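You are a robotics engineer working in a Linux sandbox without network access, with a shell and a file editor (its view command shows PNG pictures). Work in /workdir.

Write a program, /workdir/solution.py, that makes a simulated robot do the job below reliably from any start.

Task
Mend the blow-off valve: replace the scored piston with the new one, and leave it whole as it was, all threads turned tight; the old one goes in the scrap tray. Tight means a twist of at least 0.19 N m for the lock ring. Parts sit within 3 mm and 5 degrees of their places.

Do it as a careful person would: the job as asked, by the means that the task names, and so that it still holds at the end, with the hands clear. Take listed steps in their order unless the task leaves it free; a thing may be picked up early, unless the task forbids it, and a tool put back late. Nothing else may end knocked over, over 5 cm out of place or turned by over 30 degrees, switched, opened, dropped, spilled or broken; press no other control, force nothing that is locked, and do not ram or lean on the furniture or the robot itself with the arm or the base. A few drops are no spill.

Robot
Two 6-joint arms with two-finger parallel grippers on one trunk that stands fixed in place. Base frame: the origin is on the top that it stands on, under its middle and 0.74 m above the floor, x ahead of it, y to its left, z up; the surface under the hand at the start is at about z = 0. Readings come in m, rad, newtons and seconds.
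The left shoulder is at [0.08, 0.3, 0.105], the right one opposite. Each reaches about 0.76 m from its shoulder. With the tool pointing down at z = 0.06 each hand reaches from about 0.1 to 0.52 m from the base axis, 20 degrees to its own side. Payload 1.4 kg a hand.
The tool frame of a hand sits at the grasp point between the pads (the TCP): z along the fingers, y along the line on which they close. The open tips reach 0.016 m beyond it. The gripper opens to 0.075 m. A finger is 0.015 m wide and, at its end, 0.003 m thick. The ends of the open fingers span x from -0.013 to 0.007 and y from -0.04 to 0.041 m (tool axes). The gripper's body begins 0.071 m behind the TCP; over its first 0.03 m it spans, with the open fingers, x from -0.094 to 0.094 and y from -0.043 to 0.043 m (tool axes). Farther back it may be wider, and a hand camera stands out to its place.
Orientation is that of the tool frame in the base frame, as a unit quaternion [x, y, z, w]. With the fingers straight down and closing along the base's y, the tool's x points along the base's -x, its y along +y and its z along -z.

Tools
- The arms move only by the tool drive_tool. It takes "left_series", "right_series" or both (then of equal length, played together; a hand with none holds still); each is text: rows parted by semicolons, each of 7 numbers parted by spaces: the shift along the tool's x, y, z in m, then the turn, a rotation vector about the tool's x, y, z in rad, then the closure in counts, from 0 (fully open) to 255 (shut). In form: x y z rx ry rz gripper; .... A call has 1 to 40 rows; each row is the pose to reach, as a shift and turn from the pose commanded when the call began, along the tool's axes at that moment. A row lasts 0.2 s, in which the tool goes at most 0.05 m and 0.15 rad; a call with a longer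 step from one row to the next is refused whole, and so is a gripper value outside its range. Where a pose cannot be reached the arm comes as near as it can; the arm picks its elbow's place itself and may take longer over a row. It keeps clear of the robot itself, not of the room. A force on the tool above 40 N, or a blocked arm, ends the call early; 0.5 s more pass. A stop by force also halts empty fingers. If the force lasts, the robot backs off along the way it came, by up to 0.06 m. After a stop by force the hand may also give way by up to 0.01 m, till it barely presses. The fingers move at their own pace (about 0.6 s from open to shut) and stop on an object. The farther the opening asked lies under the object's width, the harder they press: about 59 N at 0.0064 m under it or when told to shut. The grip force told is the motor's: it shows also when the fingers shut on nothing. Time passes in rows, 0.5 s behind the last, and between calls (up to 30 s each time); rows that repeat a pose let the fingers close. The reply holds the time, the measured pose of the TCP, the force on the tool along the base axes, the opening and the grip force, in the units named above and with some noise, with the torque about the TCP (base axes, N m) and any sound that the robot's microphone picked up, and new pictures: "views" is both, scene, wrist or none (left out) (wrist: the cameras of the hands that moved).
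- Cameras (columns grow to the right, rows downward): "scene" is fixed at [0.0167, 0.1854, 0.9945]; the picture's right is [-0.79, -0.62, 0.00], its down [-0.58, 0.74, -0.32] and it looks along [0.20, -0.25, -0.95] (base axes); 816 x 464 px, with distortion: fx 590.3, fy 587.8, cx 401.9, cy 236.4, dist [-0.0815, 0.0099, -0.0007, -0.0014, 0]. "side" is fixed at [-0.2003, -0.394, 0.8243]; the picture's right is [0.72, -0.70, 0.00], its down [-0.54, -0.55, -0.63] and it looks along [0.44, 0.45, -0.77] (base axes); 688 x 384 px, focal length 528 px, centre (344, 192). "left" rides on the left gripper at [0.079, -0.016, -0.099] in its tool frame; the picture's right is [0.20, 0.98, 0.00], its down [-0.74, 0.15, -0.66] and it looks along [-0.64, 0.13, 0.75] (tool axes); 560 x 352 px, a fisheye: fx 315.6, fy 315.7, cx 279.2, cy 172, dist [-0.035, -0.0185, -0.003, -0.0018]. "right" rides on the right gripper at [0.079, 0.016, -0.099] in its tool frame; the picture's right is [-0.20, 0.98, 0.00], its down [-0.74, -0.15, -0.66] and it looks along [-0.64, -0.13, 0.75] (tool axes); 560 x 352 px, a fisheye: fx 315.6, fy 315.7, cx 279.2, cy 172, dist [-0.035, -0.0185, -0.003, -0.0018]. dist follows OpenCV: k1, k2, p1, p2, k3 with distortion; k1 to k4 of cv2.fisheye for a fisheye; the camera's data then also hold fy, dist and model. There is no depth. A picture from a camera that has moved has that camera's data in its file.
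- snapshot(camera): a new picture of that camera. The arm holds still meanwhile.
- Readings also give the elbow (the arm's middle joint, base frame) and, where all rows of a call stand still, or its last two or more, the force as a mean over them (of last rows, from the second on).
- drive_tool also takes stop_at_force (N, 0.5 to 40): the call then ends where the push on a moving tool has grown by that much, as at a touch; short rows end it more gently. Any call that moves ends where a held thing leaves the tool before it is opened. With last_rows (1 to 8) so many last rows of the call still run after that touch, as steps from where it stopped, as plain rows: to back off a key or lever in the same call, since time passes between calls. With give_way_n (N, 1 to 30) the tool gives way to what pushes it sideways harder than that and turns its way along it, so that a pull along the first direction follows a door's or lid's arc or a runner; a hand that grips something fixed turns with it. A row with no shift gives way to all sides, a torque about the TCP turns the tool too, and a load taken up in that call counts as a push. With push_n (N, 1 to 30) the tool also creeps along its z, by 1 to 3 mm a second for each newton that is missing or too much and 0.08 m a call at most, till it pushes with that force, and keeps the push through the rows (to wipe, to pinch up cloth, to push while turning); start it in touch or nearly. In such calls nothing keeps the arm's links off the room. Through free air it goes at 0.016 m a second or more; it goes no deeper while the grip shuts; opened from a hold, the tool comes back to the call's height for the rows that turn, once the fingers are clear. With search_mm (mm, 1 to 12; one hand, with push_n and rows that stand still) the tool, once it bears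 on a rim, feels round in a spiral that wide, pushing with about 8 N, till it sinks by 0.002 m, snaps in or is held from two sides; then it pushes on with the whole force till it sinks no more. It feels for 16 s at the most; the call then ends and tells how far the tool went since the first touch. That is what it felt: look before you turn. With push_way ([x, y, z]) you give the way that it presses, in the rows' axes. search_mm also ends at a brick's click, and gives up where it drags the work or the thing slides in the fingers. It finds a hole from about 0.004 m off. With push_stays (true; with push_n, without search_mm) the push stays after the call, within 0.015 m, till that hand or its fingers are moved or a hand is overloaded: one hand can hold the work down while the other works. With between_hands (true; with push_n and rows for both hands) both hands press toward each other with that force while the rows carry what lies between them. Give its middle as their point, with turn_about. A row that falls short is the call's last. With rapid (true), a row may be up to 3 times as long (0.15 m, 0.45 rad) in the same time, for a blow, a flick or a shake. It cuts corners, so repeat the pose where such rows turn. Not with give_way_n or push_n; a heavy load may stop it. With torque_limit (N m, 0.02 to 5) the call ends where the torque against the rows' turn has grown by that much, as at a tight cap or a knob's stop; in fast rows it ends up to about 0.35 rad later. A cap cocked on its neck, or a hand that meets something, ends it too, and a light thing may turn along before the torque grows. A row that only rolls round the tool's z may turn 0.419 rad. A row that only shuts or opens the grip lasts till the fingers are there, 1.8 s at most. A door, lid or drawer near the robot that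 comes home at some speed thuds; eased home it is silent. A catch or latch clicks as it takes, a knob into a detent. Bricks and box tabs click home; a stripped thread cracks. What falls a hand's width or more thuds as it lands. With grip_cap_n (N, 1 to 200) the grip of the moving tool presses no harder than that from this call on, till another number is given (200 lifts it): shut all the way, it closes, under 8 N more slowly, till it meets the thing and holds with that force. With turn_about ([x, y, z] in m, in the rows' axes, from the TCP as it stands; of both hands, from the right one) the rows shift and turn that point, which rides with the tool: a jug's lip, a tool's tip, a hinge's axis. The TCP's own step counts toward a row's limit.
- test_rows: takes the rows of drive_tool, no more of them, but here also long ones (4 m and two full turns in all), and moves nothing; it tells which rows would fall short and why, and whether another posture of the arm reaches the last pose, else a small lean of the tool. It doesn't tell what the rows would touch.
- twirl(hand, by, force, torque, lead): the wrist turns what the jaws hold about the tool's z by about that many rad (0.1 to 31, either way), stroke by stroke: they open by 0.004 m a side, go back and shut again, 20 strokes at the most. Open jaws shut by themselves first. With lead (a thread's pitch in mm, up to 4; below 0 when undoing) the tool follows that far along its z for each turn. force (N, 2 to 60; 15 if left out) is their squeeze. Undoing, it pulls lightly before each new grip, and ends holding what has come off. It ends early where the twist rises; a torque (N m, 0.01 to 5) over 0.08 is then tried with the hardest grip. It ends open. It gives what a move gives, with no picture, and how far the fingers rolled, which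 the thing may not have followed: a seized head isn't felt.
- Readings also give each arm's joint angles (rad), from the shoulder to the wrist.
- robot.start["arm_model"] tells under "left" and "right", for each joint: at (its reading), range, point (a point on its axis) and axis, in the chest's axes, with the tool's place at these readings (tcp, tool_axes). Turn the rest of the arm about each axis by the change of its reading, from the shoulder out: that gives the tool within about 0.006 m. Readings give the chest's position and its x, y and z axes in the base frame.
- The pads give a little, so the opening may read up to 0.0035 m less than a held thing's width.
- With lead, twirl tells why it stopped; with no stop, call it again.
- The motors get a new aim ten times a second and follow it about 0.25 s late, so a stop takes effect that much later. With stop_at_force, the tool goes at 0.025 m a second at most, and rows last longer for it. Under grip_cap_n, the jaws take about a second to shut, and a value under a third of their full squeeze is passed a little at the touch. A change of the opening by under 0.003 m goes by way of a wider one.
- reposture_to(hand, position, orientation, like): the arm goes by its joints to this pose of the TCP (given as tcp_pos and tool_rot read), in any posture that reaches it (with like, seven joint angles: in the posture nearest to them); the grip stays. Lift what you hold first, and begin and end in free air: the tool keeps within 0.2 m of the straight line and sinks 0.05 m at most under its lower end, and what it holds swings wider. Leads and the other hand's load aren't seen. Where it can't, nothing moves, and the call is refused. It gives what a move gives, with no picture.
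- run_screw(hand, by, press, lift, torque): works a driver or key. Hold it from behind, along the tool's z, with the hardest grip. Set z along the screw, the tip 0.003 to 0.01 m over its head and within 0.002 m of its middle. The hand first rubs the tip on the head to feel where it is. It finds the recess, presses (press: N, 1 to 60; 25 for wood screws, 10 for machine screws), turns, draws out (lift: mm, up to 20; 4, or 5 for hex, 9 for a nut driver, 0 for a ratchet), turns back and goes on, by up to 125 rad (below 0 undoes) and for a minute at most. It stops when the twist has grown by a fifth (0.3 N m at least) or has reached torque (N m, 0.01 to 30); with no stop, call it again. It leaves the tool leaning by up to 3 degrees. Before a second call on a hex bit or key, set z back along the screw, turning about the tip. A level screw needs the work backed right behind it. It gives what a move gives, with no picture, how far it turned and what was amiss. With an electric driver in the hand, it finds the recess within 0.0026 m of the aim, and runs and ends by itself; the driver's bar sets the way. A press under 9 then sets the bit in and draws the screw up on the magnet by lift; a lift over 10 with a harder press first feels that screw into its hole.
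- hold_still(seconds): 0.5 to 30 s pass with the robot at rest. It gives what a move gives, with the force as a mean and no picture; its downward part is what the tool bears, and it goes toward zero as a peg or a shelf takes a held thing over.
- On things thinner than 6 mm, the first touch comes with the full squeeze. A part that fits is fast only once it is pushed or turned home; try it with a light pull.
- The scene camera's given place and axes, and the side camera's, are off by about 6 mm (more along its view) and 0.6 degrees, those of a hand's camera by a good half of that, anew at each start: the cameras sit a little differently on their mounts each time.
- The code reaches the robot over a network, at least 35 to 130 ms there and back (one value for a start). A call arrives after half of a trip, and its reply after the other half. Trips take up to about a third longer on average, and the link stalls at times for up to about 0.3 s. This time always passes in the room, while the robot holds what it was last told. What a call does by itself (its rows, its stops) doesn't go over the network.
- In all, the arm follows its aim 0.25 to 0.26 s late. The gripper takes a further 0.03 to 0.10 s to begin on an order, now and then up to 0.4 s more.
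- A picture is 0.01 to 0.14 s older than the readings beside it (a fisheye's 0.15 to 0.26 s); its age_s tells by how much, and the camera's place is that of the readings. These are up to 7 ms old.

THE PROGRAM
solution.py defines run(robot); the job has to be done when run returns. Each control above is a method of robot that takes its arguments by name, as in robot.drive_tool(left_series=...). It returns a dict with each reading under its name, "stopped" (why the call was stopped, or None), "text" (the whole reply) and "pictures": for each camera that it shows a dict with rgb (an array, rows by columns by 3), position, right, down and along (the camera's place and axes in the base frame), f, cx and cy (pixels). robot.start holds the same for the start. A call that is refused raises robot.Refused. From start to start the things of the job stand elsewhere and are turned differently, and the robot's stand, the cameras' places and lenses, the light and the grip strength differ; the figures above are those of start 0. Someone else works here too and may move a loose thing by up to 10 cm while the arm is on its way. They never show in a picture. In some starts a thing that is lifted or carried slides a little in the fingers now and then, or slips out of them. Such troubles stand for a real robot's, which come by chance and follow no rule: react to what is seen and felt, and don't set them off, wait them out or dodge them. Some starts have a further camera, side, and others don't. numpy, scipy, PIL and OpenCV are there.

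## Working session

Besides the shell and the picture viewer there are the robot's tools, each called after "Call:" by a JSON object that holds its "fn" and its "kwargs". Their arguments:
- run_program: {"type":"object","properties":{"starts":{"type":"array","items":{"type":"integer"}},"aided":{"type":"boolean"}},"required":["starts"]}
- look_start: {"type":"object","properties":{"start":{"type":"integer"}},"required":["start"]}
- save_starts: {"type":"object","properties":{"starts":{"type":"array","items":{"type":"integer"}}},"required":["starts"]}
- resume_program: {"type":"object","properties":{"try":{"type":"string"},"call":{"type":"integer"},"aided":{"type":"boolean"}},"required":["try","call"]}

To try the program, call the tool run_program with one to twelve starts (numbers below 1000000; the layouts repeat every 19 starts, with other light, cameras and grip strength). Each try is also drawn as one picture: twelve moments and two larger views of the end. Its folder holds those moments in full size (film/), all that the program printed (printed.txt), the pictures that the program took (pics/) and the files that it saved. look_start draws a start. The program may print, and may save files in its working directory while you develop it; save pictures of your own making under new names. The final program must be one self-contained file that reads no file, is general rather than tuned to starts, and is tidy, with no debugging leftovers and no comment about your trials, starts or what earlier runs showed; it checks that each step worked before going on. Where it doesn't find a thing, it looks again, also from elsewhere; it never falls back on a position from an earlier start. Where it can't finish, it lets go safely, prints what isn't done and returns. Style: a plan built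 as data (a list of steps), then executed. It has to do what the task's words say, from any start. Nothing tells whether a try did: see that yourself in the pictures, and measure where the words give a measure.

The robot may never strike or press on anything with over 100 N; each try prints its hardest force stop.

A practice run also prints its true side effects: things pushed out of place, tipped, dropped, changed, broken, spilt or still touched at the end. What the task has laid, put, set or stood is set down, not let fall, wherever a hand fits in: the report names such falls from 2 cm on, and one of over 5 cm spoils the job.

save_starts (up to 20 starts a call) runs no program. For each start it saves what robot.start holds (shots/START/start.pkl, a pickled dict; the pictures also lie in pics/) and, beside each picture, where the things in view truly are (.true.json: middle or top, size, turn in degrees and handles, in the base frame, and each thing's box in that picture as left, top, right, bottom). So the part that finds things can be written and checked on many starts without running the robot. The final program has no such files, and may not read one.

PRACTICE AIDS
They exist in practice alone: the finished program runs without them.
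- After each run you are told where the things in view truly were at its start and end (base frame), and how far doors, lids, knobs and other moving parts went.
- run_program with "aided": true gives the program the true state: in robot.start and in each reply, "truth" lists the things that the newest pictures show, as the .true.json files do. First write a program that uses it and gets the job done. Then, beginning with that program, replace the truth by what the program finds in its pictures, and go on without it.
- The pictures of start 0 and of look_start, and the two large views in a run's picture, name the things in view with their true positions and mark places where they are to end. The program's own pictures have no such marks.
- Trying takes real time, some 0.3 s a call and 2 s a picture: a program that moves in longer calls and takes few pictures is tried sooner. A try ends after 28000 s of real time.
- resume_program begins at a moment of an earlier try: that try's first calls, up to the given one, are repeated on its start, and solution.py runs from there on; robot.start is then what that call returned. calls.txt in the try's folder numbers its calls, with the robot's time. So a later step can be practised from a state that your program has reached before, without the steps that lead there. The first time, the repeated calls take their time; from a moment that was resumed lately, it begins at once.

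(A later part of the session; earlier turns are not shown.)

```bash
cd /workdir; wc -l src/*.py; cat mk.sh; grep -n kept runs/019_start31/out.txt; ls runs/019_start31/views | head -100; tail -60 runs/019_start31/out.txt
```

```text
  165 src/a_geom.py
  190 src/b_shapes.py
   70 src/c_parts.py
  141 src/c_spot.py
  265 src/d_hand.py
   90 src/dev.py
   76 src/e_room.py
  609 src/f_job.py
 1606 total
cat src/[a-z]_*.py src/dev.py ${1:-exp.py} > solution.py
599:kept 336 lying
749:kept 420 flipped
0183_l_.pkl
0186_l_.pkl
0188_l_.pkl
0190_l_springseat.pkl
0200_l_springseat.pkl
0206_l_.pkl
0208_l_.pkl
0210_l_.pkl
0212_l_.pkl
0217_l_.pkl
0221_l_.pkl
0223_l_.pkl
0225_l_lockring.pkl
0229_l_lockring.pkl
0236_l_.pkl
0238_l_.pkl
0240_l_.pkl
0242_l_.pkl
0245_l_.pkl
0248_l_.pkl
0251_l_.pkl
0253_l_.pkl
0255_l_.pkl
0257_l_spring.pkl
0264_l_spring.pkl
0270_l_.pkl
0272_l_.pkl
0274_l_.pkl
0276_l_.pkl
0280_l_.pkl
0283_l_.pkl
0285_l_.pkl
0287_l_.pkl
0289_l_dome.pkl
0292_l_dome.pkl
0299_l_.pkl
0301_l_.pkl
0303_l_.pkl
0305_l_.pkl
0308_l_.pkl
0311_l_.pkl
0313_l_.pkl
0315_l_.pkl
0317_l_newpiston.pkl
0320_l_newpiston.pkl
0327_l_.pkl
0329_l_.pkl
0331_l_.pkl
0333_l_.pkl
0335_scene.pkl
0336_side.pkl
0340_l_.pkl
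0343_l_.pkl
0347_l_.pkl
0351_l_.pkl
0355_l_.pkl
0359_l_.pkl
0364_l_springseat.pkl
0376_l_springseat.pkl
0382_l_.pkl
0384_l_.pkl
0386_l_.pkl
0388_l_.pkl
0392_l_.pkl
0395_l_.pkl
0397_l_.pkl
0399_l_.pkl
0401_l_lockring.pkl
0404_l_lockring.pkl
0411_l_.pkl
0413_l_.pkl
0415_l_.pkl
0417_l_.pkl
0419_scene.pkl
0420_side.pkl
#393 2 t741 l [ -6.9 216.9 107.9] tilt [-0.  -0.1] roll 99 F [-0.7, 0.7, -0.4] Tz 0.0 w 74.6 0.0
#394 11 t744 l [ -5.  265.6  82.1] tilt [ 2.4 39.9] roll 88 F [-1.3, -0.2, -1.3] Tz 0.0 w 74.6 0.0
      fit lock ring 0.74 [ 0.   2.1  1.4  0.6 -0.   0. ] at [315.3 300.   28.4]
      colour lock ring 0.66 0.05
      found lock ring (array([315.9, 309.5,  -0.3]), 'tilt 89 way 87')
      truth lock ring [311 307  29] y-3 t90
#396 9 t746 l [ -5.  267.2  33.1] tilt [ 2.3 40.5] roll 88 F [-2.9, 2.8, -1.5] Tz 0.05 w 74.6 0.0
      fit lock ring 0.69 [-0.3 -1.9  0.2  0.4 -2.2 -0.9] at [315.1 298.1  28.6]
      colour lock ring 0.62 0.20
      found lock ring (array([315.8, 307.6,  -0.1]), 'tilt 89 way 86')
      truth lock ring [311 307  29] y-3 t90
#398 6 t748 l [ -4.6 265.7  34.6] tilt [ 3. 40.] roll 87 F [-1.1, 0.5, -0.3] Tz 0.01 w 74.6 0.1
      fit lock ring 0.70 [ 0.1  1.1 -0.1  0.  -0.   0.3] at [315.1 299.2  28.5]
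      colour lock ring 0.63 0.22
      found lock ring (array([315.8, 308.7,  -0.2]), 'tilt 90 way 86')
      truth lock ring [311 307  29] y-3 t90
-- grip lock ring
#400 1 {'grip_cap_n': 35} t750 l [ -4.6 265.5  34.7] tilt [ 3.1 40. ] roll 87 F [-0.1, -1.6, -0.1] Tz 0.03 w 56.9 32.1
      truth lock ring [312 307  29] y-3 t90
      fit lock ring 0.71 [ 0.3 -0.1 -0.1 -0.2 -0.5 -0. ] at [ 0.6 -0.1  8.3]
      hold [ 0.6 -0.1  8.3] lean 133.9
#402 4 t752 l [ -5.6 265.8  57. ] tilt [ 2.9 40.1] roll 87 F [0.1, -0.8, -1.3] Tz -0.01 w 56.9 31.6 part [ -5.1 271.3  50.7]
      stance l [110. 110.   0.] r 196 score 0.97 roll 0.3 lean 0.00
      stance l [110. 110.   0.] r 196 score 0.52 roll 1.5 lean -0.72
      stance l [ 95. 110.   0.] r 193 score 0.94 roll 0.6 lean 0.00
      stance l [ 95. 110.   0.] r 193 score 0.19 roll 1.5 lean -0.72
      stance l [110.  95.   0.] r 211 score 0.97 roll 0.3 lean 0.00
      stance l [110.  95.   0.] r 211 score 0.48 roll 0.9 lean -0.72
      stance l [95. 95.  0.] r 208 score 0.88 roll 1.2 lean 0.00
      stance l [95. 95.  0.] r 208 score 0.11 roll 0.6 lean -0.72
      stance l [335. 350.   0.] r 279 score 1.00 roll 0.0 lean 0.00
      stance l [335. 350.   0.] r 279 score 0.88 roll 1.2 lean -0.72
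-- set_down
      stance l [335. 350.   0.] r 279 score 0.88 roll 1.2 lean -0.72
#403 20 t756 l [ 15.9 327.1  65.9] tilt [ -5.8 -36.7] roll 68 F [0.5, 0.4, -0.2] Tz 0.01 w 56.9 32.5 part [ 15.1 321.3  60. ]
      truth lock ring [333 353  53] y-13 t173
      fit lock ring 0.68 [-0.  -0.2 -0.4 -0.4  0.1 -0. ] at [ 0.6 -0.2  7.9]
      hold [ 0.6 -0.2  7.9] lean 134.0
#405 6 t759 l [ 16.  327.5  33.4] tilt [ -6.8 -37.3] roll 68 F [-1.8, -1.8, -0.5] Tz -0.02 w 56.9 32.3 part [ 15.2 321.9  27.8]
-- touch_down
#406 8 t761 l [ 15.6 326.4  24.7] tilt [ -6.8 -37.5] roll 68 F [-4.3, -4.3, 0.2] Tz 0.06 w 56.9 31.9 part [ 14.8 320.8  19.2]
#407 6 t763 l [ 15.1 326.3  24.4] tilt [ -6.7 -37.7] roll 69 F [2.1, 1.8, 1.7] Tz 0.06 w 56.9 31.7 part [ 14.3 320.6  18.9]
#408 2 t764 l [ 15.6 325.3  24.6] tilt [ -6.8 -37.7] roll 69 F [0.5, 0.6, -0.4] Tz 0.05 w 56.9 32.2 part [ 14.8 319.7  19. ]
-- release
#409 1 t765 l [ 15.3 325.9  24.3] tilt [ -6.6 -37.6] roll 69 F [0.9, 1.3, 0.0] Tz 0.04 w 74.9 0.2
#410 10 t768 l [ 13.4 308.4 111.1] tilt [ 0.1 -0.4] roll 72 F [1.0, 2.2, -0.6] Tz -0.05 w 74.9 0.1
      fit lock ring 0.69 [ 2.1  3.3 -0.6  0.5  0.4 -0. ] at [337.  351.7  16.4]
      colour lock ring 0.78 0.26
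      found lock ring (array([337. , 351.8,  -2.7]), 'tilt 179 way 124')
      truth lock ring [333 351  10] y-12 t180
#412 18 t772 l [  1.3 321.3 108.3] tilt [-0.3 -0.3] roll 0 F [-1.0, -0.6, -1.0] Tz -0.01 w 74.9 0.1
      truth lock ring [333 351  10] y-12 t180
#414 18 t777 l [ 14.4 309.3 107.5] tilt [-0.2  0.2] roll 71 F [-0.9, 0.0, -1.3] Tz -0.03 w 74.9 0.1
      truth lock ring [333 351  10] y-12 t180
#416 27 t783 l [ 10.  336.9 107. ] tilt [ 0.4 -0.2] roll -72 F [0.9, -0.2, -0.4] Tz -0.01 w 74.9 0.0
      truth lock ring [333 351  10] y-12 t180
-- park
#418 28 t789 l [-173.   494.9  155.9] tilt [-0.  -0.1] roll -0 F [1.7, 1.9, 2.4] Tz 0.05 w 74.9 0.0
      truth new piston [383 228  16] y163 t90 | piston spring [181  37  12] y-155 t90 | spring seat [197 140   8] y6 t180 | valve dome [274 225  20] y175 t96 | lock ring [333 351  10] y-12 t180 | scored piston [ 301 -158   31] y179 t0 | scrap tray [ 300 -160   15] y-90 t0
kept 420 flipped
```

```bash
cd /workdir; cat src/a_geom.py src/b_shapes.py
```

```text
import copy
from collections import namedtuple

import cv2
import numpy as np
from scipy.spatial.transform import Rotation

MM = 0.001
DEG = np.pi / 180
UP = np.array([0.0, 0.0, 1.0])
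UPRIGHT = np.diag([-1.0, 1.0, -1.0])
inv = np.linalg.inv
norm = np.linalg.norm


class Trouble(Exception):
    """A step did not work and cannot be made to."""


class Mishap(Trouble):
    """A step did not work, but may after a fresh look."""


# ---------------------------------------------------------------- poses (4 x 4 matrices)

def pose(p=(0, 0, 0), R=np.eye(3)):
    T = np.eye(4)
    T[:3, :3], T[:3, 3] = R, p
    return T


def turn(vector):
    return cv2.Rodrigues(np.asarray(vector, float))[0]


def carry(T, points):
    return np.asarray(points) @ T[:3, :3].T + T[:3, 3]


def nudge(T, step):
    """T shifted by step[:3] and turned about its own origin by step[3:]."""
    return pose(T[:3, 3] + step[:3], turn(step[3:]) @ T[:3, :3])


def gap(A, B):
    """The nudge that takes B to A."""
    return np.r_[A[:3, 3] - B[:3, 3], Rotation.from_matrix(A[:3, :3] @ B[:3, :3].T).as_rotvec()]


def shifted(T, shift):
    return pose(T[:3, 3] + shift, T[:3, :3])


def at_height(T, z):
    return pose([T[0, 3], T[1, 3], z], T[:3, :3])


def heading(yaw):
    return np.array([np.cos(yaw), np.sin(yaw), 0.0])


def downward(p, yaw, lean=0.0):
    """Fingers down at p, the hand camera looking along yaw; lean swings the tips that way."""
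    return pose(p, turn(yaw * UP) @ turn([0, -lean, 0]) @ UPRIGHT)


def yaw_of(T):
    return np.arctan2(-T[0, 1], T[1, 1])


def tilt_of(T):
    return np.arccos(np.clip(T[2, 2], -1, 1))


def quarters(T):
    """0 for a thing that stands, 1 if it lies on its side, 2 if it is upside down."""
    return int(round(tilt_of(T) / (np.pi / 2)))


def top_way(T):
    """Where the top of a lying thing points."""
    return np.arctan2(T[1, 2], T[0, 2])


def wrap(angle):
    return (angle + np.pi) % (2 * np.pi) - np.pi


# ---------------------------------------------------------------- pictures

class View:
    """A picture with its camera; `hidden` marks the pixels that the fingers cover."""

    def __init__(self, data):
        axes = np.array([data["right"], data["down"], data["along"]], float).T
        self.T = pose(data["position"], Rotation.from_matrix(axes).as_matrix())
        self.focal = np.array([data["f"], data.get("fy", data["f"])], float)
        self.centre = np.array([data["cx"], data["cy"]], float)
        self.fisheye = data.get("model") == "fisheye"
        self.k = np.array(data.get("dist", [0] * 5), float)
        self.rgb = np.asarray(data["rgb"])
        self.image = cv2.GaussianBlur(self.rgb.astype(np.float32), (0, 0), 0.7)
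        self.size = np.array(self.rgb.shape[1::-1])
        self.hidden = np.zeros(self.rgb.shape[:2], bool)

    @property
    def eye(self):
        return self.T[:3, 3]

    def placed(self, T):
        view = copy.copy(self)
        view.T = T
        return view

    def _bend(self, t):
        k, s = self.k, t * t
        return 1 + s * (k[0] + s * (k[1] + s * (k[2] + s * k[3])))

    def _warp(self, m):
        k, x, y = self.k, m[..., 0], m[..., 1]
        s = np.minimum(x * x + y * y, 1.5)
        g = s * (k[0] + s * (k[1] + s * k[4]))
        return np.stack([x * g + 2 * k[2] * x * y + k[3] * (s + 2 * x * x),
                         y * g + 2 * k[3] * x * y + k[2] * (s + 2 * y * y)], -1)

    def project(self, points):
        q = (np.asarray(points, float) - self.eye) @ self.T[:3, :3]
        if self.fisheye:
            r = np.hypot(q[..., 0], q[..., 1]) + 1e-12
            t = np.minimum(np.arctan2(r, q[..., 2]), 1.4)
            m = q[..., :2] * (t * self._bend(t) / r)[..., None]
        else:
            m = q[..., :2] / q[..., 2:]
            m = m + self._warp(m)
        return m * self.focal + self.centre

    def rays(self, pixels):
        m = (np.asarray(pixels, float) - self.centre) / self.focal
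        if self.fisheye:
            t = d = norm(m, axis=-1, keepdims=True) + 1e-12
            for _ in range(12):
                t = np.minimum(d / self._bend(t), 1.4)
            q = np.concatenate([m * np.sin(t) / d, np.cos(t)], -1)
        else:
            n = m
            for _ in range(8):
                n = m - self._warp(n)
            q = np.concatenate([n, np.ones_like(n[..., :1])], -1)
        return q / norm(q, axis=-1, keepdims=True) @ self.T[:3, :3].T

    def on_level(self, pixels, z):
        rays = self.rays(pixels)
        return self.eye + rays * (z - self.eye[2]) / rays[..., 2:]

    def shows(self, points, margin=5):
        uv = np.round(self.project(points)).astype(int)
        inside = ((uv >= margin) & (uv < self.size - margin)).all(-1)
        uv = np.clip(uv, 0, self.size - 1)
        return inside & ~self.hidden[uv[..., 1], uv[..., 0]]

    def sample(self, image, pixels):
        q = np.asarray(pixels, np.float32)
        return cv2.remap(image, q[..., 0], q[..., 1], cv2.INTER_CUBIC, borderMode=cv2.BORDER_REPLICATE)


# ---------------------------------------------------------------- solids, by their visible edges

class Slab:
    """A flat box round the z axis (mm)."""

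    def __init__(self, half_x, half_y, low, high, count, levels):
        self.half = np.array([half_x, half_y]) * MM
        self.low, self.high = low * MM, high * MM
        self.count, self.levels = count, np.array(levels) * MM

    def holds(self, P):
        return ((abs(P[..., :2]) < self.half - 0.3 * MM).all(-1)
                & (P[..., 2] < self.high - 0.3 * MM) & (P[..., 2] > self.low - MM))

    def edges(self, eye):
        corners = np.array([[1, 1], [-1, 1], [-1, -1], [1, -1]]) * self.half
        for z in self.levels:
            for a, b in zip(corners, np.roll(corners, -1, 0)):
                yield line(np.r_[a, z], np.r_[b, z], self.count, 0.04)


class Turned:
    """A solid of revolution (mm). Outline rows, bottom up: radius, height, edge points on that
    circle. `bore` is the radius of a hole through it, `marks` are further visible circles."""

    def __init__(self, outline, bore=0.0, marks=(), at=(0, 0), flank=8):
        self.outline = np.array(outline, float) * [MM, MM, 1]
        self.circles = np.array([*outline, *marks], float) * [MM, MM, 1]
        self.bore, self.at, self.flank = bore * MM, np.r_[at, 0] * MM, flank

    def holds(self, P):
        P = P - self.at
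        r, play = np.hypot(P[..., 0], P[..., 1]), 0.2 * MM
        heights = self.outline[:, 1] + 1e-7 * np.arange(len(self.outline))
        wall = np.minimum(*(np.interp(P[..., 2] + d, heights, self.outline[:, 0], 0, 0) for d in (play, -play)))
        return (r < wall - play) & (r >= self.bore + play * (self.bore > 0))

    def edges(self, eye):
        eye = eye - self.at
        facing, away = np.arctan2(eye[1], eye[0]), max(np.hypot(eye[0], eye[1]), 1e-6)
        for r, z, count in self.circles:
            if count:
                a = facing + np.arange(count) * 2 * np.pi / count
                yield (np.c_[r * np.cos(a), r * np.sin(a), 0 * a + z] + self.at,
                       np.c_[-np.sin(a), np.cos(a), 0 * a])
        for (r0, z0, _), (r1, z1, _) in zip(self.outline, self.outline[1:]):
            if self.flank and z1 - z0 > 4.5 * MM:
                side = np.arccos(np.clip((r0 + (r1 - r0) * (eye[2] - z0) / (z1 - z0)) / away, -1, 1))
                for u in heading(facing + side), heading(facing - side):
                    yield line(self.at + r0 * u + z0 * UP, self.at + r1 * u + z1 * UP, self.flank, 0.12)


class Horn:
    """The valve's outlet, on either side of it: it only hides other edges."""

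    def holds(self, P):
        return (abs(abs(P[..., 0]) - 38 * MM) < 15 * MM) & (np.hypot(P[..., 1], P[..., 2] - 32 * MM) < 17 * MM)

    def edges(self, eye):
        return []


def line(a, b, count, inset):
    t = np.linspace(inset, 1 - inset, count)[:, None]
    return a + (b - a) * t, np.tile((b - a) / norm(b - a), (count, 1))


SIGHT_STEPS = np.r_[np.arange(0.8, 16, 0.8), np.arange(16, 150, 3)] * MM


def all_edges(view, shape, T):
    found = [edge for solid in shape for edge in solid.edges(carry(inv(T), view.eye))]
    return carry(T, np.vstack([e[0] for e in found])), np.vstack([e[1] for e in found]) @ T[:3, :3].T


def in_sight(view, points, bodies):
    toward = view.eye - points
    toward /= norm(toward, axis=1, keepdims=True)
    lines = points[:, None] + toward[:, None] * SIGHT_STEPS[:, None]
    free = np.ones(len(points), bool)
    for shape, T in bodies:
        local = carry(inv(T), lines)
        for solid in shape:
            free &= ~solid.holds(local).any(1)
    return free


def visible_edges(view, shape, T, others=()):
    P, D = all_edges(view, shape, T)
    keep = view.shows(P) & in_sight(view, P, [(shape, T), *others])
    return P[keep], D[keep]


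# ---------------------------------------------------------------- fitting edges to a picture

def edge_normals(view, P, D):
    uv = view.project(P)
    along = view.project(P + 1e-4 * D) - uv
    along /= norm(along, axis=1, keepdims=True) + 1e-12
    return uv, np.c_[-along[:, 1], along[:, 0]]


def edge_candidates(view, uv, normals, reach):
    """Offsets along each normal, and how clear an edge lies there (0 to 1)."""
    s = np.arange(-reach - 1, reach + 1.01, 0.5)
    across = uv[:, None] + normals[:, None] * s[:, None]
    along = np.c_[normals[:, 1], -normals[:, 0]][:, None]
    profile = sum(view.sample(view.image, across + k * along) for k in (-1, 0, 1)) / 3
    slope = norm(profile[:, 2:] - profile[:, :-2], axis=2)
    a, b, c = slope[:, :-2], slope[:, 1:-1], slope[:, 2:]
    peak = (b > a) & (b >= c)
    offsets = s[2:-2] + 0.25 * peak * (a - c) / np.minimum(a - 2 * b + c, -1e-6)
    contrast = b / (profile[:, 2:-2].mean(2) + 25)
    return offsets, peak * np.clip((contrast - 0.04) / 0.16, 0, 1)


def nearest_edges(offsets, clarity, expected, blur):
    weights = clarity * np.exp(-0.5 * ((offsets - expected[:, None]) / blur) ** 2)
    total = weights.sum(1)
    return (weights * offsets).sum(1) / (total + 1e-9), total / (total + 0.15)


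def edge_jacobian(view, P, uv, normals, origin):
    g = np.stack([((view.project(P + 1e-5 * e) - uv) * normals).sum(1) / 1e-5 for e in np.eye(3)], 1)
    return np.c_[g, np.cross(P - origin, g)]


def fit_edges(view, edges_at, start, expected, spread, blurs=(4, 2.5, 1.5, 0.9, 0.7)):
    """Refines the pose `start` of a thing that is expected at `expected`, give or take `spread`.
    Returns the pose, the share of its edges that the picture bears out, and the information."""
    T, prior = start, np.diag(np.asarray(spread, float) ** -2)
    for blur in blurs:
        P, D = edges_at(T)
        if len(P) < 12:
            return T, 0.0, np.zeros((6, 6))
        uv, normals = edge_normals(view, P, D)
        offsets, clarity = edge_candidates(view, uv, normals, np.ceil(2.5 * blur))
        J = edge_jacobian(view, P, uv, normals, T[:3, 3])
        step, pull = np.zeros(6), prior @ gap(expected, T)
        for _ in range(4):
            target, support = nearest_edges(offsets, clarity, J @ step, blur)
            weighted = J.T * support / (1.5 * blur) ** 2
            step = np.linalg.solve(weighted @ J + prior, weighted @ target + pull)
        T = nudge(T, step)
    return T, support.mean(), weighted @ J


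def search_edges(view, P, D, reach, turns=(0,), zooms=(1,)):
    """The rigid motion that slides edges over the picture to where they match it best."""
    image = cv2.GaussianBlur(view.rgb.astype(np.float32), (0, 0), 1.3)
    level = 8 * (image.mean(2, keepdims=True) + 25)
    gx, gy = cv2.Sobel(image, -1, 1, 0) / level, cv2.Sobel(image, -1, 0, 1) / level
    xx, xy, yy = (gx * gx).sum(2), (gx * gy).sum(2), (gy * gy).sum(2)
    maps, rim, blank = [], 40, 0.15
    for a in np.arange(12) * np.pi / 12:
        c, s = np.cos(a), np.sin(a)
        square = np.clip(xx * c * c + 2 * xy * c * s + yy * s * s, 0, xx + yy)
        match = np.clip((np.sqrt(square) - 1.5 * np.sqrt(xx + yy - square)) / 0.1, 0, 1)
        match[view.hidden] = blank
        maps.append(np.pad(match, reach + rim, constant_values=blank))
    middle = P.mean(0)
    ray = middle - view.eye
    best = (-1.0,)
    for angle in turns:
        R = turn(angle * ray / norm(ray))
        for zoom in zooms:
            M = pose(view.eye + ray / zoom - R @ middle, R)
            uv, normals = edge_normals(view, carry(M, P), D @ R.T)
            kinds = np.round(np.arctan2(normals[:, 1], normals[:, 0]) * 12 / np.pi).astype(int) % 12
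            uv = np.clip(np.round(uv).astype(int) + rim, 0, view.size + 2 * rim - 1)
            votes = sum(maps[k][v:v + 2 * reach + 1:2, u:u + 2 * reach + 1:2] for (u, v), k in zip(uv, kinds))
            row, column = np.unravel_index(votes.argmax(), votes.shape)
            if votes[row, column] > best[0]:
                best = votes[row, column], M, 2 * np.array([column, row]) - reach
    _, M, slide = best
    uv = view.project(middle)
    R = turn(np.cross(view.rays(uv), view.rays(uv + slide)))
    return pose(view.eye - R @ view.eye, R) @ M


def fit_shape(view, shape, expected, spread, others=(), reach=0, turns=(0,), zooms=(1,), start=None, **options):
    start = expected if start is None else start
    if reach:
        P, D = all_edges(view, shape, start)
        keep = in_sight(view, P, [(shape, start), *others])
        if keep.sum() >= 12:
            start = search_edges(view, P[keep], D[keep], reach, turns, zooms) @ start
    return fit_edges(view, lambda T: visible_edges(view, shape, T, others), start, expected, spread, **options)
```

```bash
cd /workdir; cat src/c_parts.py src/c_spot.py
```

```text
# ---------------------------------------------------------------- the valve and its parts (mm)

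BODY = [Slab(49.6, 64.6, 1, 9.6, 36, (9.6, 1)), Slab(24.3, 40.4, 9.6, 15.7, 18, (15.7,)), Horn(),
        *(Turned([(3.75, 9.6, 0), (3.75, 11.9, 8)], at=(41 * a, 56 * b), flank=0) for a in (1, -1) for b in (1, -1)),
        Turned([(22.3, 15.7, 30), (22.3, 49.4, 0)]),
        Turned([(22.5, 49.4, 30), (22.8, 61.5, 40)], bore=19.2, marks=[(19.2, 61.5, 40)])]
WHOLE = BODY + [Turned([(28.5, 52.5, 40), (28.5, 71.2, 40)]),
                Turned([(18.5, 71, 0), (18.5, 104.6, 36), (15, 108, 30), (3, 108, 0), (3, 119, 0)])]
TRAY = [Slab(65, 50, 29.9, 30, 30, (30,))]
TRAY_FLOOR = 0.004
PITCH = 0.0015


class Part:
    """A loose part, its origin in the middle of its underside. It is gripped `grip` above that,
    where it is `width` wide. On the valve it sits at height `home`, and on its way there it is
    lined up at each of the heights `gates`, the first of which is clear of the valve. Unscrewed,
    it rests `rest` above its home. After a fall it may rest at one of the `tilts` (degrees), and is
    then gripped `waist` along its axis, where it is `girth` wide. In a picture, at least the share
    `fill` of it has its tint."""

    def __init__(self, name, tint, shape, width, grip, home, gates, waist, tilts=(90,), girth=None, rest=0.0, fill=0.6):
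        self.name, self.tint, self.shape, self.fill = name, tint, shape, fill
        self.width, self.grip, self.home, self.gates = width * MM, grip * MM, home * MM, np.array(gates) * MM
        self.waist, self.tilts, self.girth = waist * MM, np.array([0, *tilts]) * DEG, (girth or width) * MM
        self.rest = rest * MM
        self.outline = np.vstack([solid.outline[:, :2] for solid in shape])
        self.radius, self.height = self.outline.max(0)

    def depth(self, tilt):
        """How far it reaches below its origin."""
        return max(0, (self.outline @ [abs(np.sin(tilt)), -np.cos(tilt)]).max())

    def resting(self, point, yaw=0.0, tilt=0.0):
        """Its pose with its waist over a point of the table and its top tipped toward yaw."""
        return pose(point + self.depth(tilt) * UP - self.waist * np.sin(tilt) * heading(yaw), turn(yaw * UP) @ turn([0, tilt, 0]))

    def foot(self, T):
        """The point of the table under its waist."""
        return np.r_[carry(T, self.waist * UP)[:2], T[2, 3] - self.depth(tilt_of(T))]

    def settled(self, T):
        """The resting pose that is nearest to T."""
        return self.resting(self.foot(T), top_way(T), self.tilts[abs(self.tilts - tilt_of(T)).argmin()])

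    def top(self, T):
        return T[2, 3] + self.depth(np.pi - tilt_of(T))

    def span(self, T):
        return self.girth if quarters(T) else self.width


PISTON = [Turned([(15.8, 0.5, 40), (15.8, 24.8, 0), (15.3, 25.9, 40), (7, 26, 0), (7, 28.5, 0), (5.8, 28.6, 0),
                  (5.8, 52.5, 0), (4.4, 54.3, 16)], flank=10)]
RING = Part("lock ring", "dark",
            [Turned([(28.7, 0.5, 48), (28.7, 18.8, 48)], bore=23, marks=[(23, 0.5, 36)]),
             Turned([(28.7, 15, 0), (28.7, 18.8, 0)], bore=19.2, marks=[(19.2, 18.8, 36)])],
            57, 19, 52, (124, 97), 9.5, (90, 180), rest=5, fill=0.5)
DOME = Part("dome", "grey",
            [Turned([(18.5, 0, 0), (18.5, 6, 0), (22.7, 6, 0), (22.7, 9.2, 40), (18.4, 9.2, 30), (18.5, 48.7, 36),
                     (15, 52, 30), (3, 52, 0), (3, 63, 0)])],
            36.5, 33, 56, (105, 66), 31, (96,), fill=0.2)
SEAT = Part("spring seat", "red", [Turned([(8, 0, 0), (8, 3, 0), (13.7, 3.1, 40), (13.7, 14.5, 40)])],
            27.3, 19.5, 85, (92,), 8.8, (90, 180))
SPRING = Part("spring", "yellow", [Turned([(12.2, 1, 40), (12.2, 32, 40)], bore=8.7, marks=[(8.7, 32, 30)], flank=12)],
              24.4, 28, 56, (89, 63), 16, fill=0.45)
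OLD_PISTON = Part("scored piston", "dark", PISTON, 11.3, 51, 30, (67, 60), 15, girth=31.6)
NEW_PISTON = Part("new piston", "yellow", PISTON, 11.3, 51, 30, (67, 60), 15, girth=31.6)


# ---------------------------------------------------------------- finding things by colour and outline

MAT = np.array([0.37, 0.50, 0.39], np.float32)


def tints(view):
    """Masks by colour, once the light has been evened out on the green mat."""
    image = cv2.GaussianBlur(view.rgb.astype(np.float32) / 255, (0, 0), 0.9)
    hue, sat, value = cv2.split(cv2.cvtColor(image, cv2.COLOR_RGB2HSV))
    green = (abs(hue - 125) < 50) & (sat > 0.13) & (sat < 0.6) & (value > 0.2)
    if green.mean() > 0.02:
        hue, sat, value = cv2.split(cv2.cvtColor(image * MAT / np.median(image[green], 0), cv2.COLOR_RGB2HSV))
    masks = {"mat": (abs(hue - 128) < 35) & (sat > 0.15) & (sat < 0.5) & (value > 0.2),
             "red": (abs(hue - 180) > 162) & (sat > 0.5) & (value > 0.13),
             "yellow": (abs(hue - 47) < 24) & (sat > 0.5) & (value > 0.13),
             "grey": (sat < 0.15) & (value > 0.3),
             "white": (sat < 0.25) & (value > 0.68)}
    masks["dark"] = (value < 0.27) & ~masks["mat"] & ~masks["red"] & ~(masks["yellow"] & (value > 0.2))
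    masks["metal"] = ~(masks["mat"] | masks["red"] | masks["yellow"])
    return {name: mask & ~view.hidden for name, mask in masks.items()}


def disc(radius):
    return cv2.getStructuringElement(cv2.MORPH_ELLIPSE, (2 * int(radius) + 1,) * 2)


def patches(view, mask, level, close, thin):
    """The mask as seen from above on a level, with gaps closed and thin things dropped: the
    outline of each patch (m), largest first."""
    cell, corner = 0.002, np.array([-0.1, -0.65])
    x, y = np.meshgrid(np.arange(450) * cell + corner[0], np.arange(650) * cell + corner[1])
    uv = view.project(np.dstack([x, y, 0 * x + level])).astype(np.float32)
    plan = cv2.remap(mask.astype(np.uint8), uv[..., 0], uv[..., 1], cv2.INTER_NEAREST)
    plan = cv2.morphologyEx(plan, cv2.MORPH_CLOSE, disc(close / cell))
    plan = cv2.morphologyEx(plan, cv2.MORPH_OPEN, np.ones((int(thin / cell) + 1,) * 2, np.uint8))
    outlines = sorted(cv2.findContours(plan, cv2.RETR_EXTERNAL, cv2.CHAIN_APPROX_NONE)[0], key=cv2.contourArea)
    return [(outline[:, 0] * cell + corner).astype(np.float32) for outline in outlines[::-1]]


def oblong(outline):
    """The rectangle round an outline: its pose, with x along the long side, and its two sides."""
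    (x, y), sides, angle = cv2.minAreaRect(outline)
    return pose([x, y, 0], turn((angle + 90 * (sides[1] > sides[0])) * DEG * UP)), max(sides), min(sides)


def find_valve(view):
    fits = []
    for outline in patches(view, tints(view)["metal"], 0.01, 0.006, 0.05):
        T, length, breadth = oblong(outline)
        if 0.1 < length < 0.2 and 0.075 < breadth < 0.16 and T[0, 3] > 0.11:
            fits += [fit_shape(view, WHOLE, T @ pose(R=turn(yaw * UP)), [0.02, 0.02, 1e-4, 1e-4, 1e-4, 0.1],
                               reach=12, blurs=(1.5, 1, 0.7, 0.6))
                     for yaw in np.arange(-2, 3) * 0.12 + np.pi / 2]
    return max([(None, 0.5), *fits], key=lambda fit: fit[1])[0]


def find_tray(view):
    for outline in patches(view, tints(view)["red"], 0.028, 0.006, 0.04):
        T, length, breadth = oblong(outline)
        if 0.115 < length < 0.165 and 0.085 < breadth < 0.135:
            return fit_shape(view, TRAY, T, [0.01, 0.01, 1e-4, 1e-4, 1e-4, 0.05], blurs=(2.5, 1.5, 1))[0]
    return None


def find_leaflet(view):
    """The ends of the leaflet's lower edge."""
    for outline in patches(view, tints(view)["white"], 0, 0.008, 0.006):
        if cv2.contourArea(outline) > 0.015 and 0.22 < outline[:, 0].min() < 0.6:
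            corners = cv2.approxPolyDP(cv2.convexHull(outline), 0.01, True)[:, 0]
            sides = [(a, b) for a, b in zip(corners, np.roll(corners, -1, 0)) if abs(a[1] - b[1]) > 0.2 and a[0] + b[0] < 1.3]
            if sides:
                return sorted(min(sides, key=lambda side: side[0][0] + side[1][0]), key=lambda end: end[1])
    return None


def silhouette(view, part, T):
    mask = np.zeros(view.hidden.shape, np.uint8)
    a = np.arange(16) * np.pi / 8
    circles = [view.project(carry(T, np.c_[r * np.cos(a), r * np.sin(a), 0 * a + z])) for r, z in part.outline]
    for pair in zip(circles, circles[1:]):
        cv2.fillConvexPoly(mask, cv2.convexHull(np.round(16 * np.vstack(pair)).astype(np.int32)), 1, shift=4)
    return mask


def coloured(view, mask, part, T):
    """The share of the part's outline that has its colour, and the share of a seam round it."""
    inside = silhouette(view, part, T)
    seam = cv2.dilate(inside, disc(5)) > cv2.dilate(inside, disc(2))
    inside, seam = (inside > 0) & ~view.hidden, seam & ~view.hidden
    return mask[inside].sum() / max(inside.sum(), 30), mask[seam].sum() / max(seam.sum(), 30)


ON_TABLE = np.array([0.01, 0.01, 0.002, 0.015, 0.015, 0.2])


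def fit_resting(view, part, guess, others):
    scale = view.focal[0] / norm(guess[:3, 3] - view.eye)
    return fit_shape(view, part.shape, guess, ON_TABLE, others, reach=int(scale * part.radius * 0.7) + 2,
                     blurs=(2.5, 1.5, 0.9, 0.7) if view.fisheye else (1.2, 0.7))[:2]


def find_part(view, part, allowed, others=()):
    """The pose of a part that rests on the table at a point that is `allowed`."""
    mask = tints(view)[part.tint]
    count, _, stats, middles = cv2.connectedComponentsWithStats(
        cv2.morphologyEx(mask.astype(np.uint8), cv2.MORPH_OPEN, np.ones((3, 3), np.uint8)))
    fits = [(0.5, None)]
    for area, middle in zip(stats[1:, 4], middles[1:]):
        if view.rays(middle)[2] < -0.3:
            T = at_height(pose(view.on_level(middle, part.height * (0.8 if part is DOME else 0.45))), 0)
            if allowed(T[:3, 3]) and 0.12 < area / (silhouette(view, part, T).sum() + 1) < 1.8:
                T, support = fit_resting(view, part, T, others)
                share, seam = coloured(view, mask, part, T)
                if share > part.fill and seam < 0.5:
                    fits.append((support, T))
    return max(fits, key=lambda fit: fit[0])[1]


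def find_again(view, part, guess, others):
    """The pose of a part that should rest about as guessed."""
    T, support = fit_resting(view, part, part.settled(guess), others)
    if support < (0.48 if coloured(view, tints(view)[part.tint], part, T)[0] > max(part.fill, 0.5) else 0.62):
        T = find_part(view, part, lambda p: norm((p - part.foot(guess))[:2]) < 0.035, others)
    if T is None:
        raise Mishap(f"the {part.name} is not where it should be")
    return T


def find_hold(view, part, expected, others):
    """Where a part sits in the fingers, in the hand's frame. It may have slid down or swung."""
    T, support, _ = fit_shape(view, part.shape, expected, [0.0012, 0.001, 0.003, 0.01, 0.03, 1e-3], others)
    if support < 0.68:
        gripped = expected @ pose(norm(expected[:3, 3]) * UP)
        fits = [fit_shape(view, part.shape, gripped @ pose(-z * UP, turn([0, swing, 0])), [0.003, 0.001, 0.004, 0.01, 0.1, 1e-3], others)
                for z in np.arange(part.grip - 0.004, part.height + 0.018, 0.004) for swing in (0, 0.2, -0.2)]
        slid, better, _ = max(fits, key=lambda fit: fit[1])
        if better > support + 0.1:
            return slid, better
    return T, support
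```

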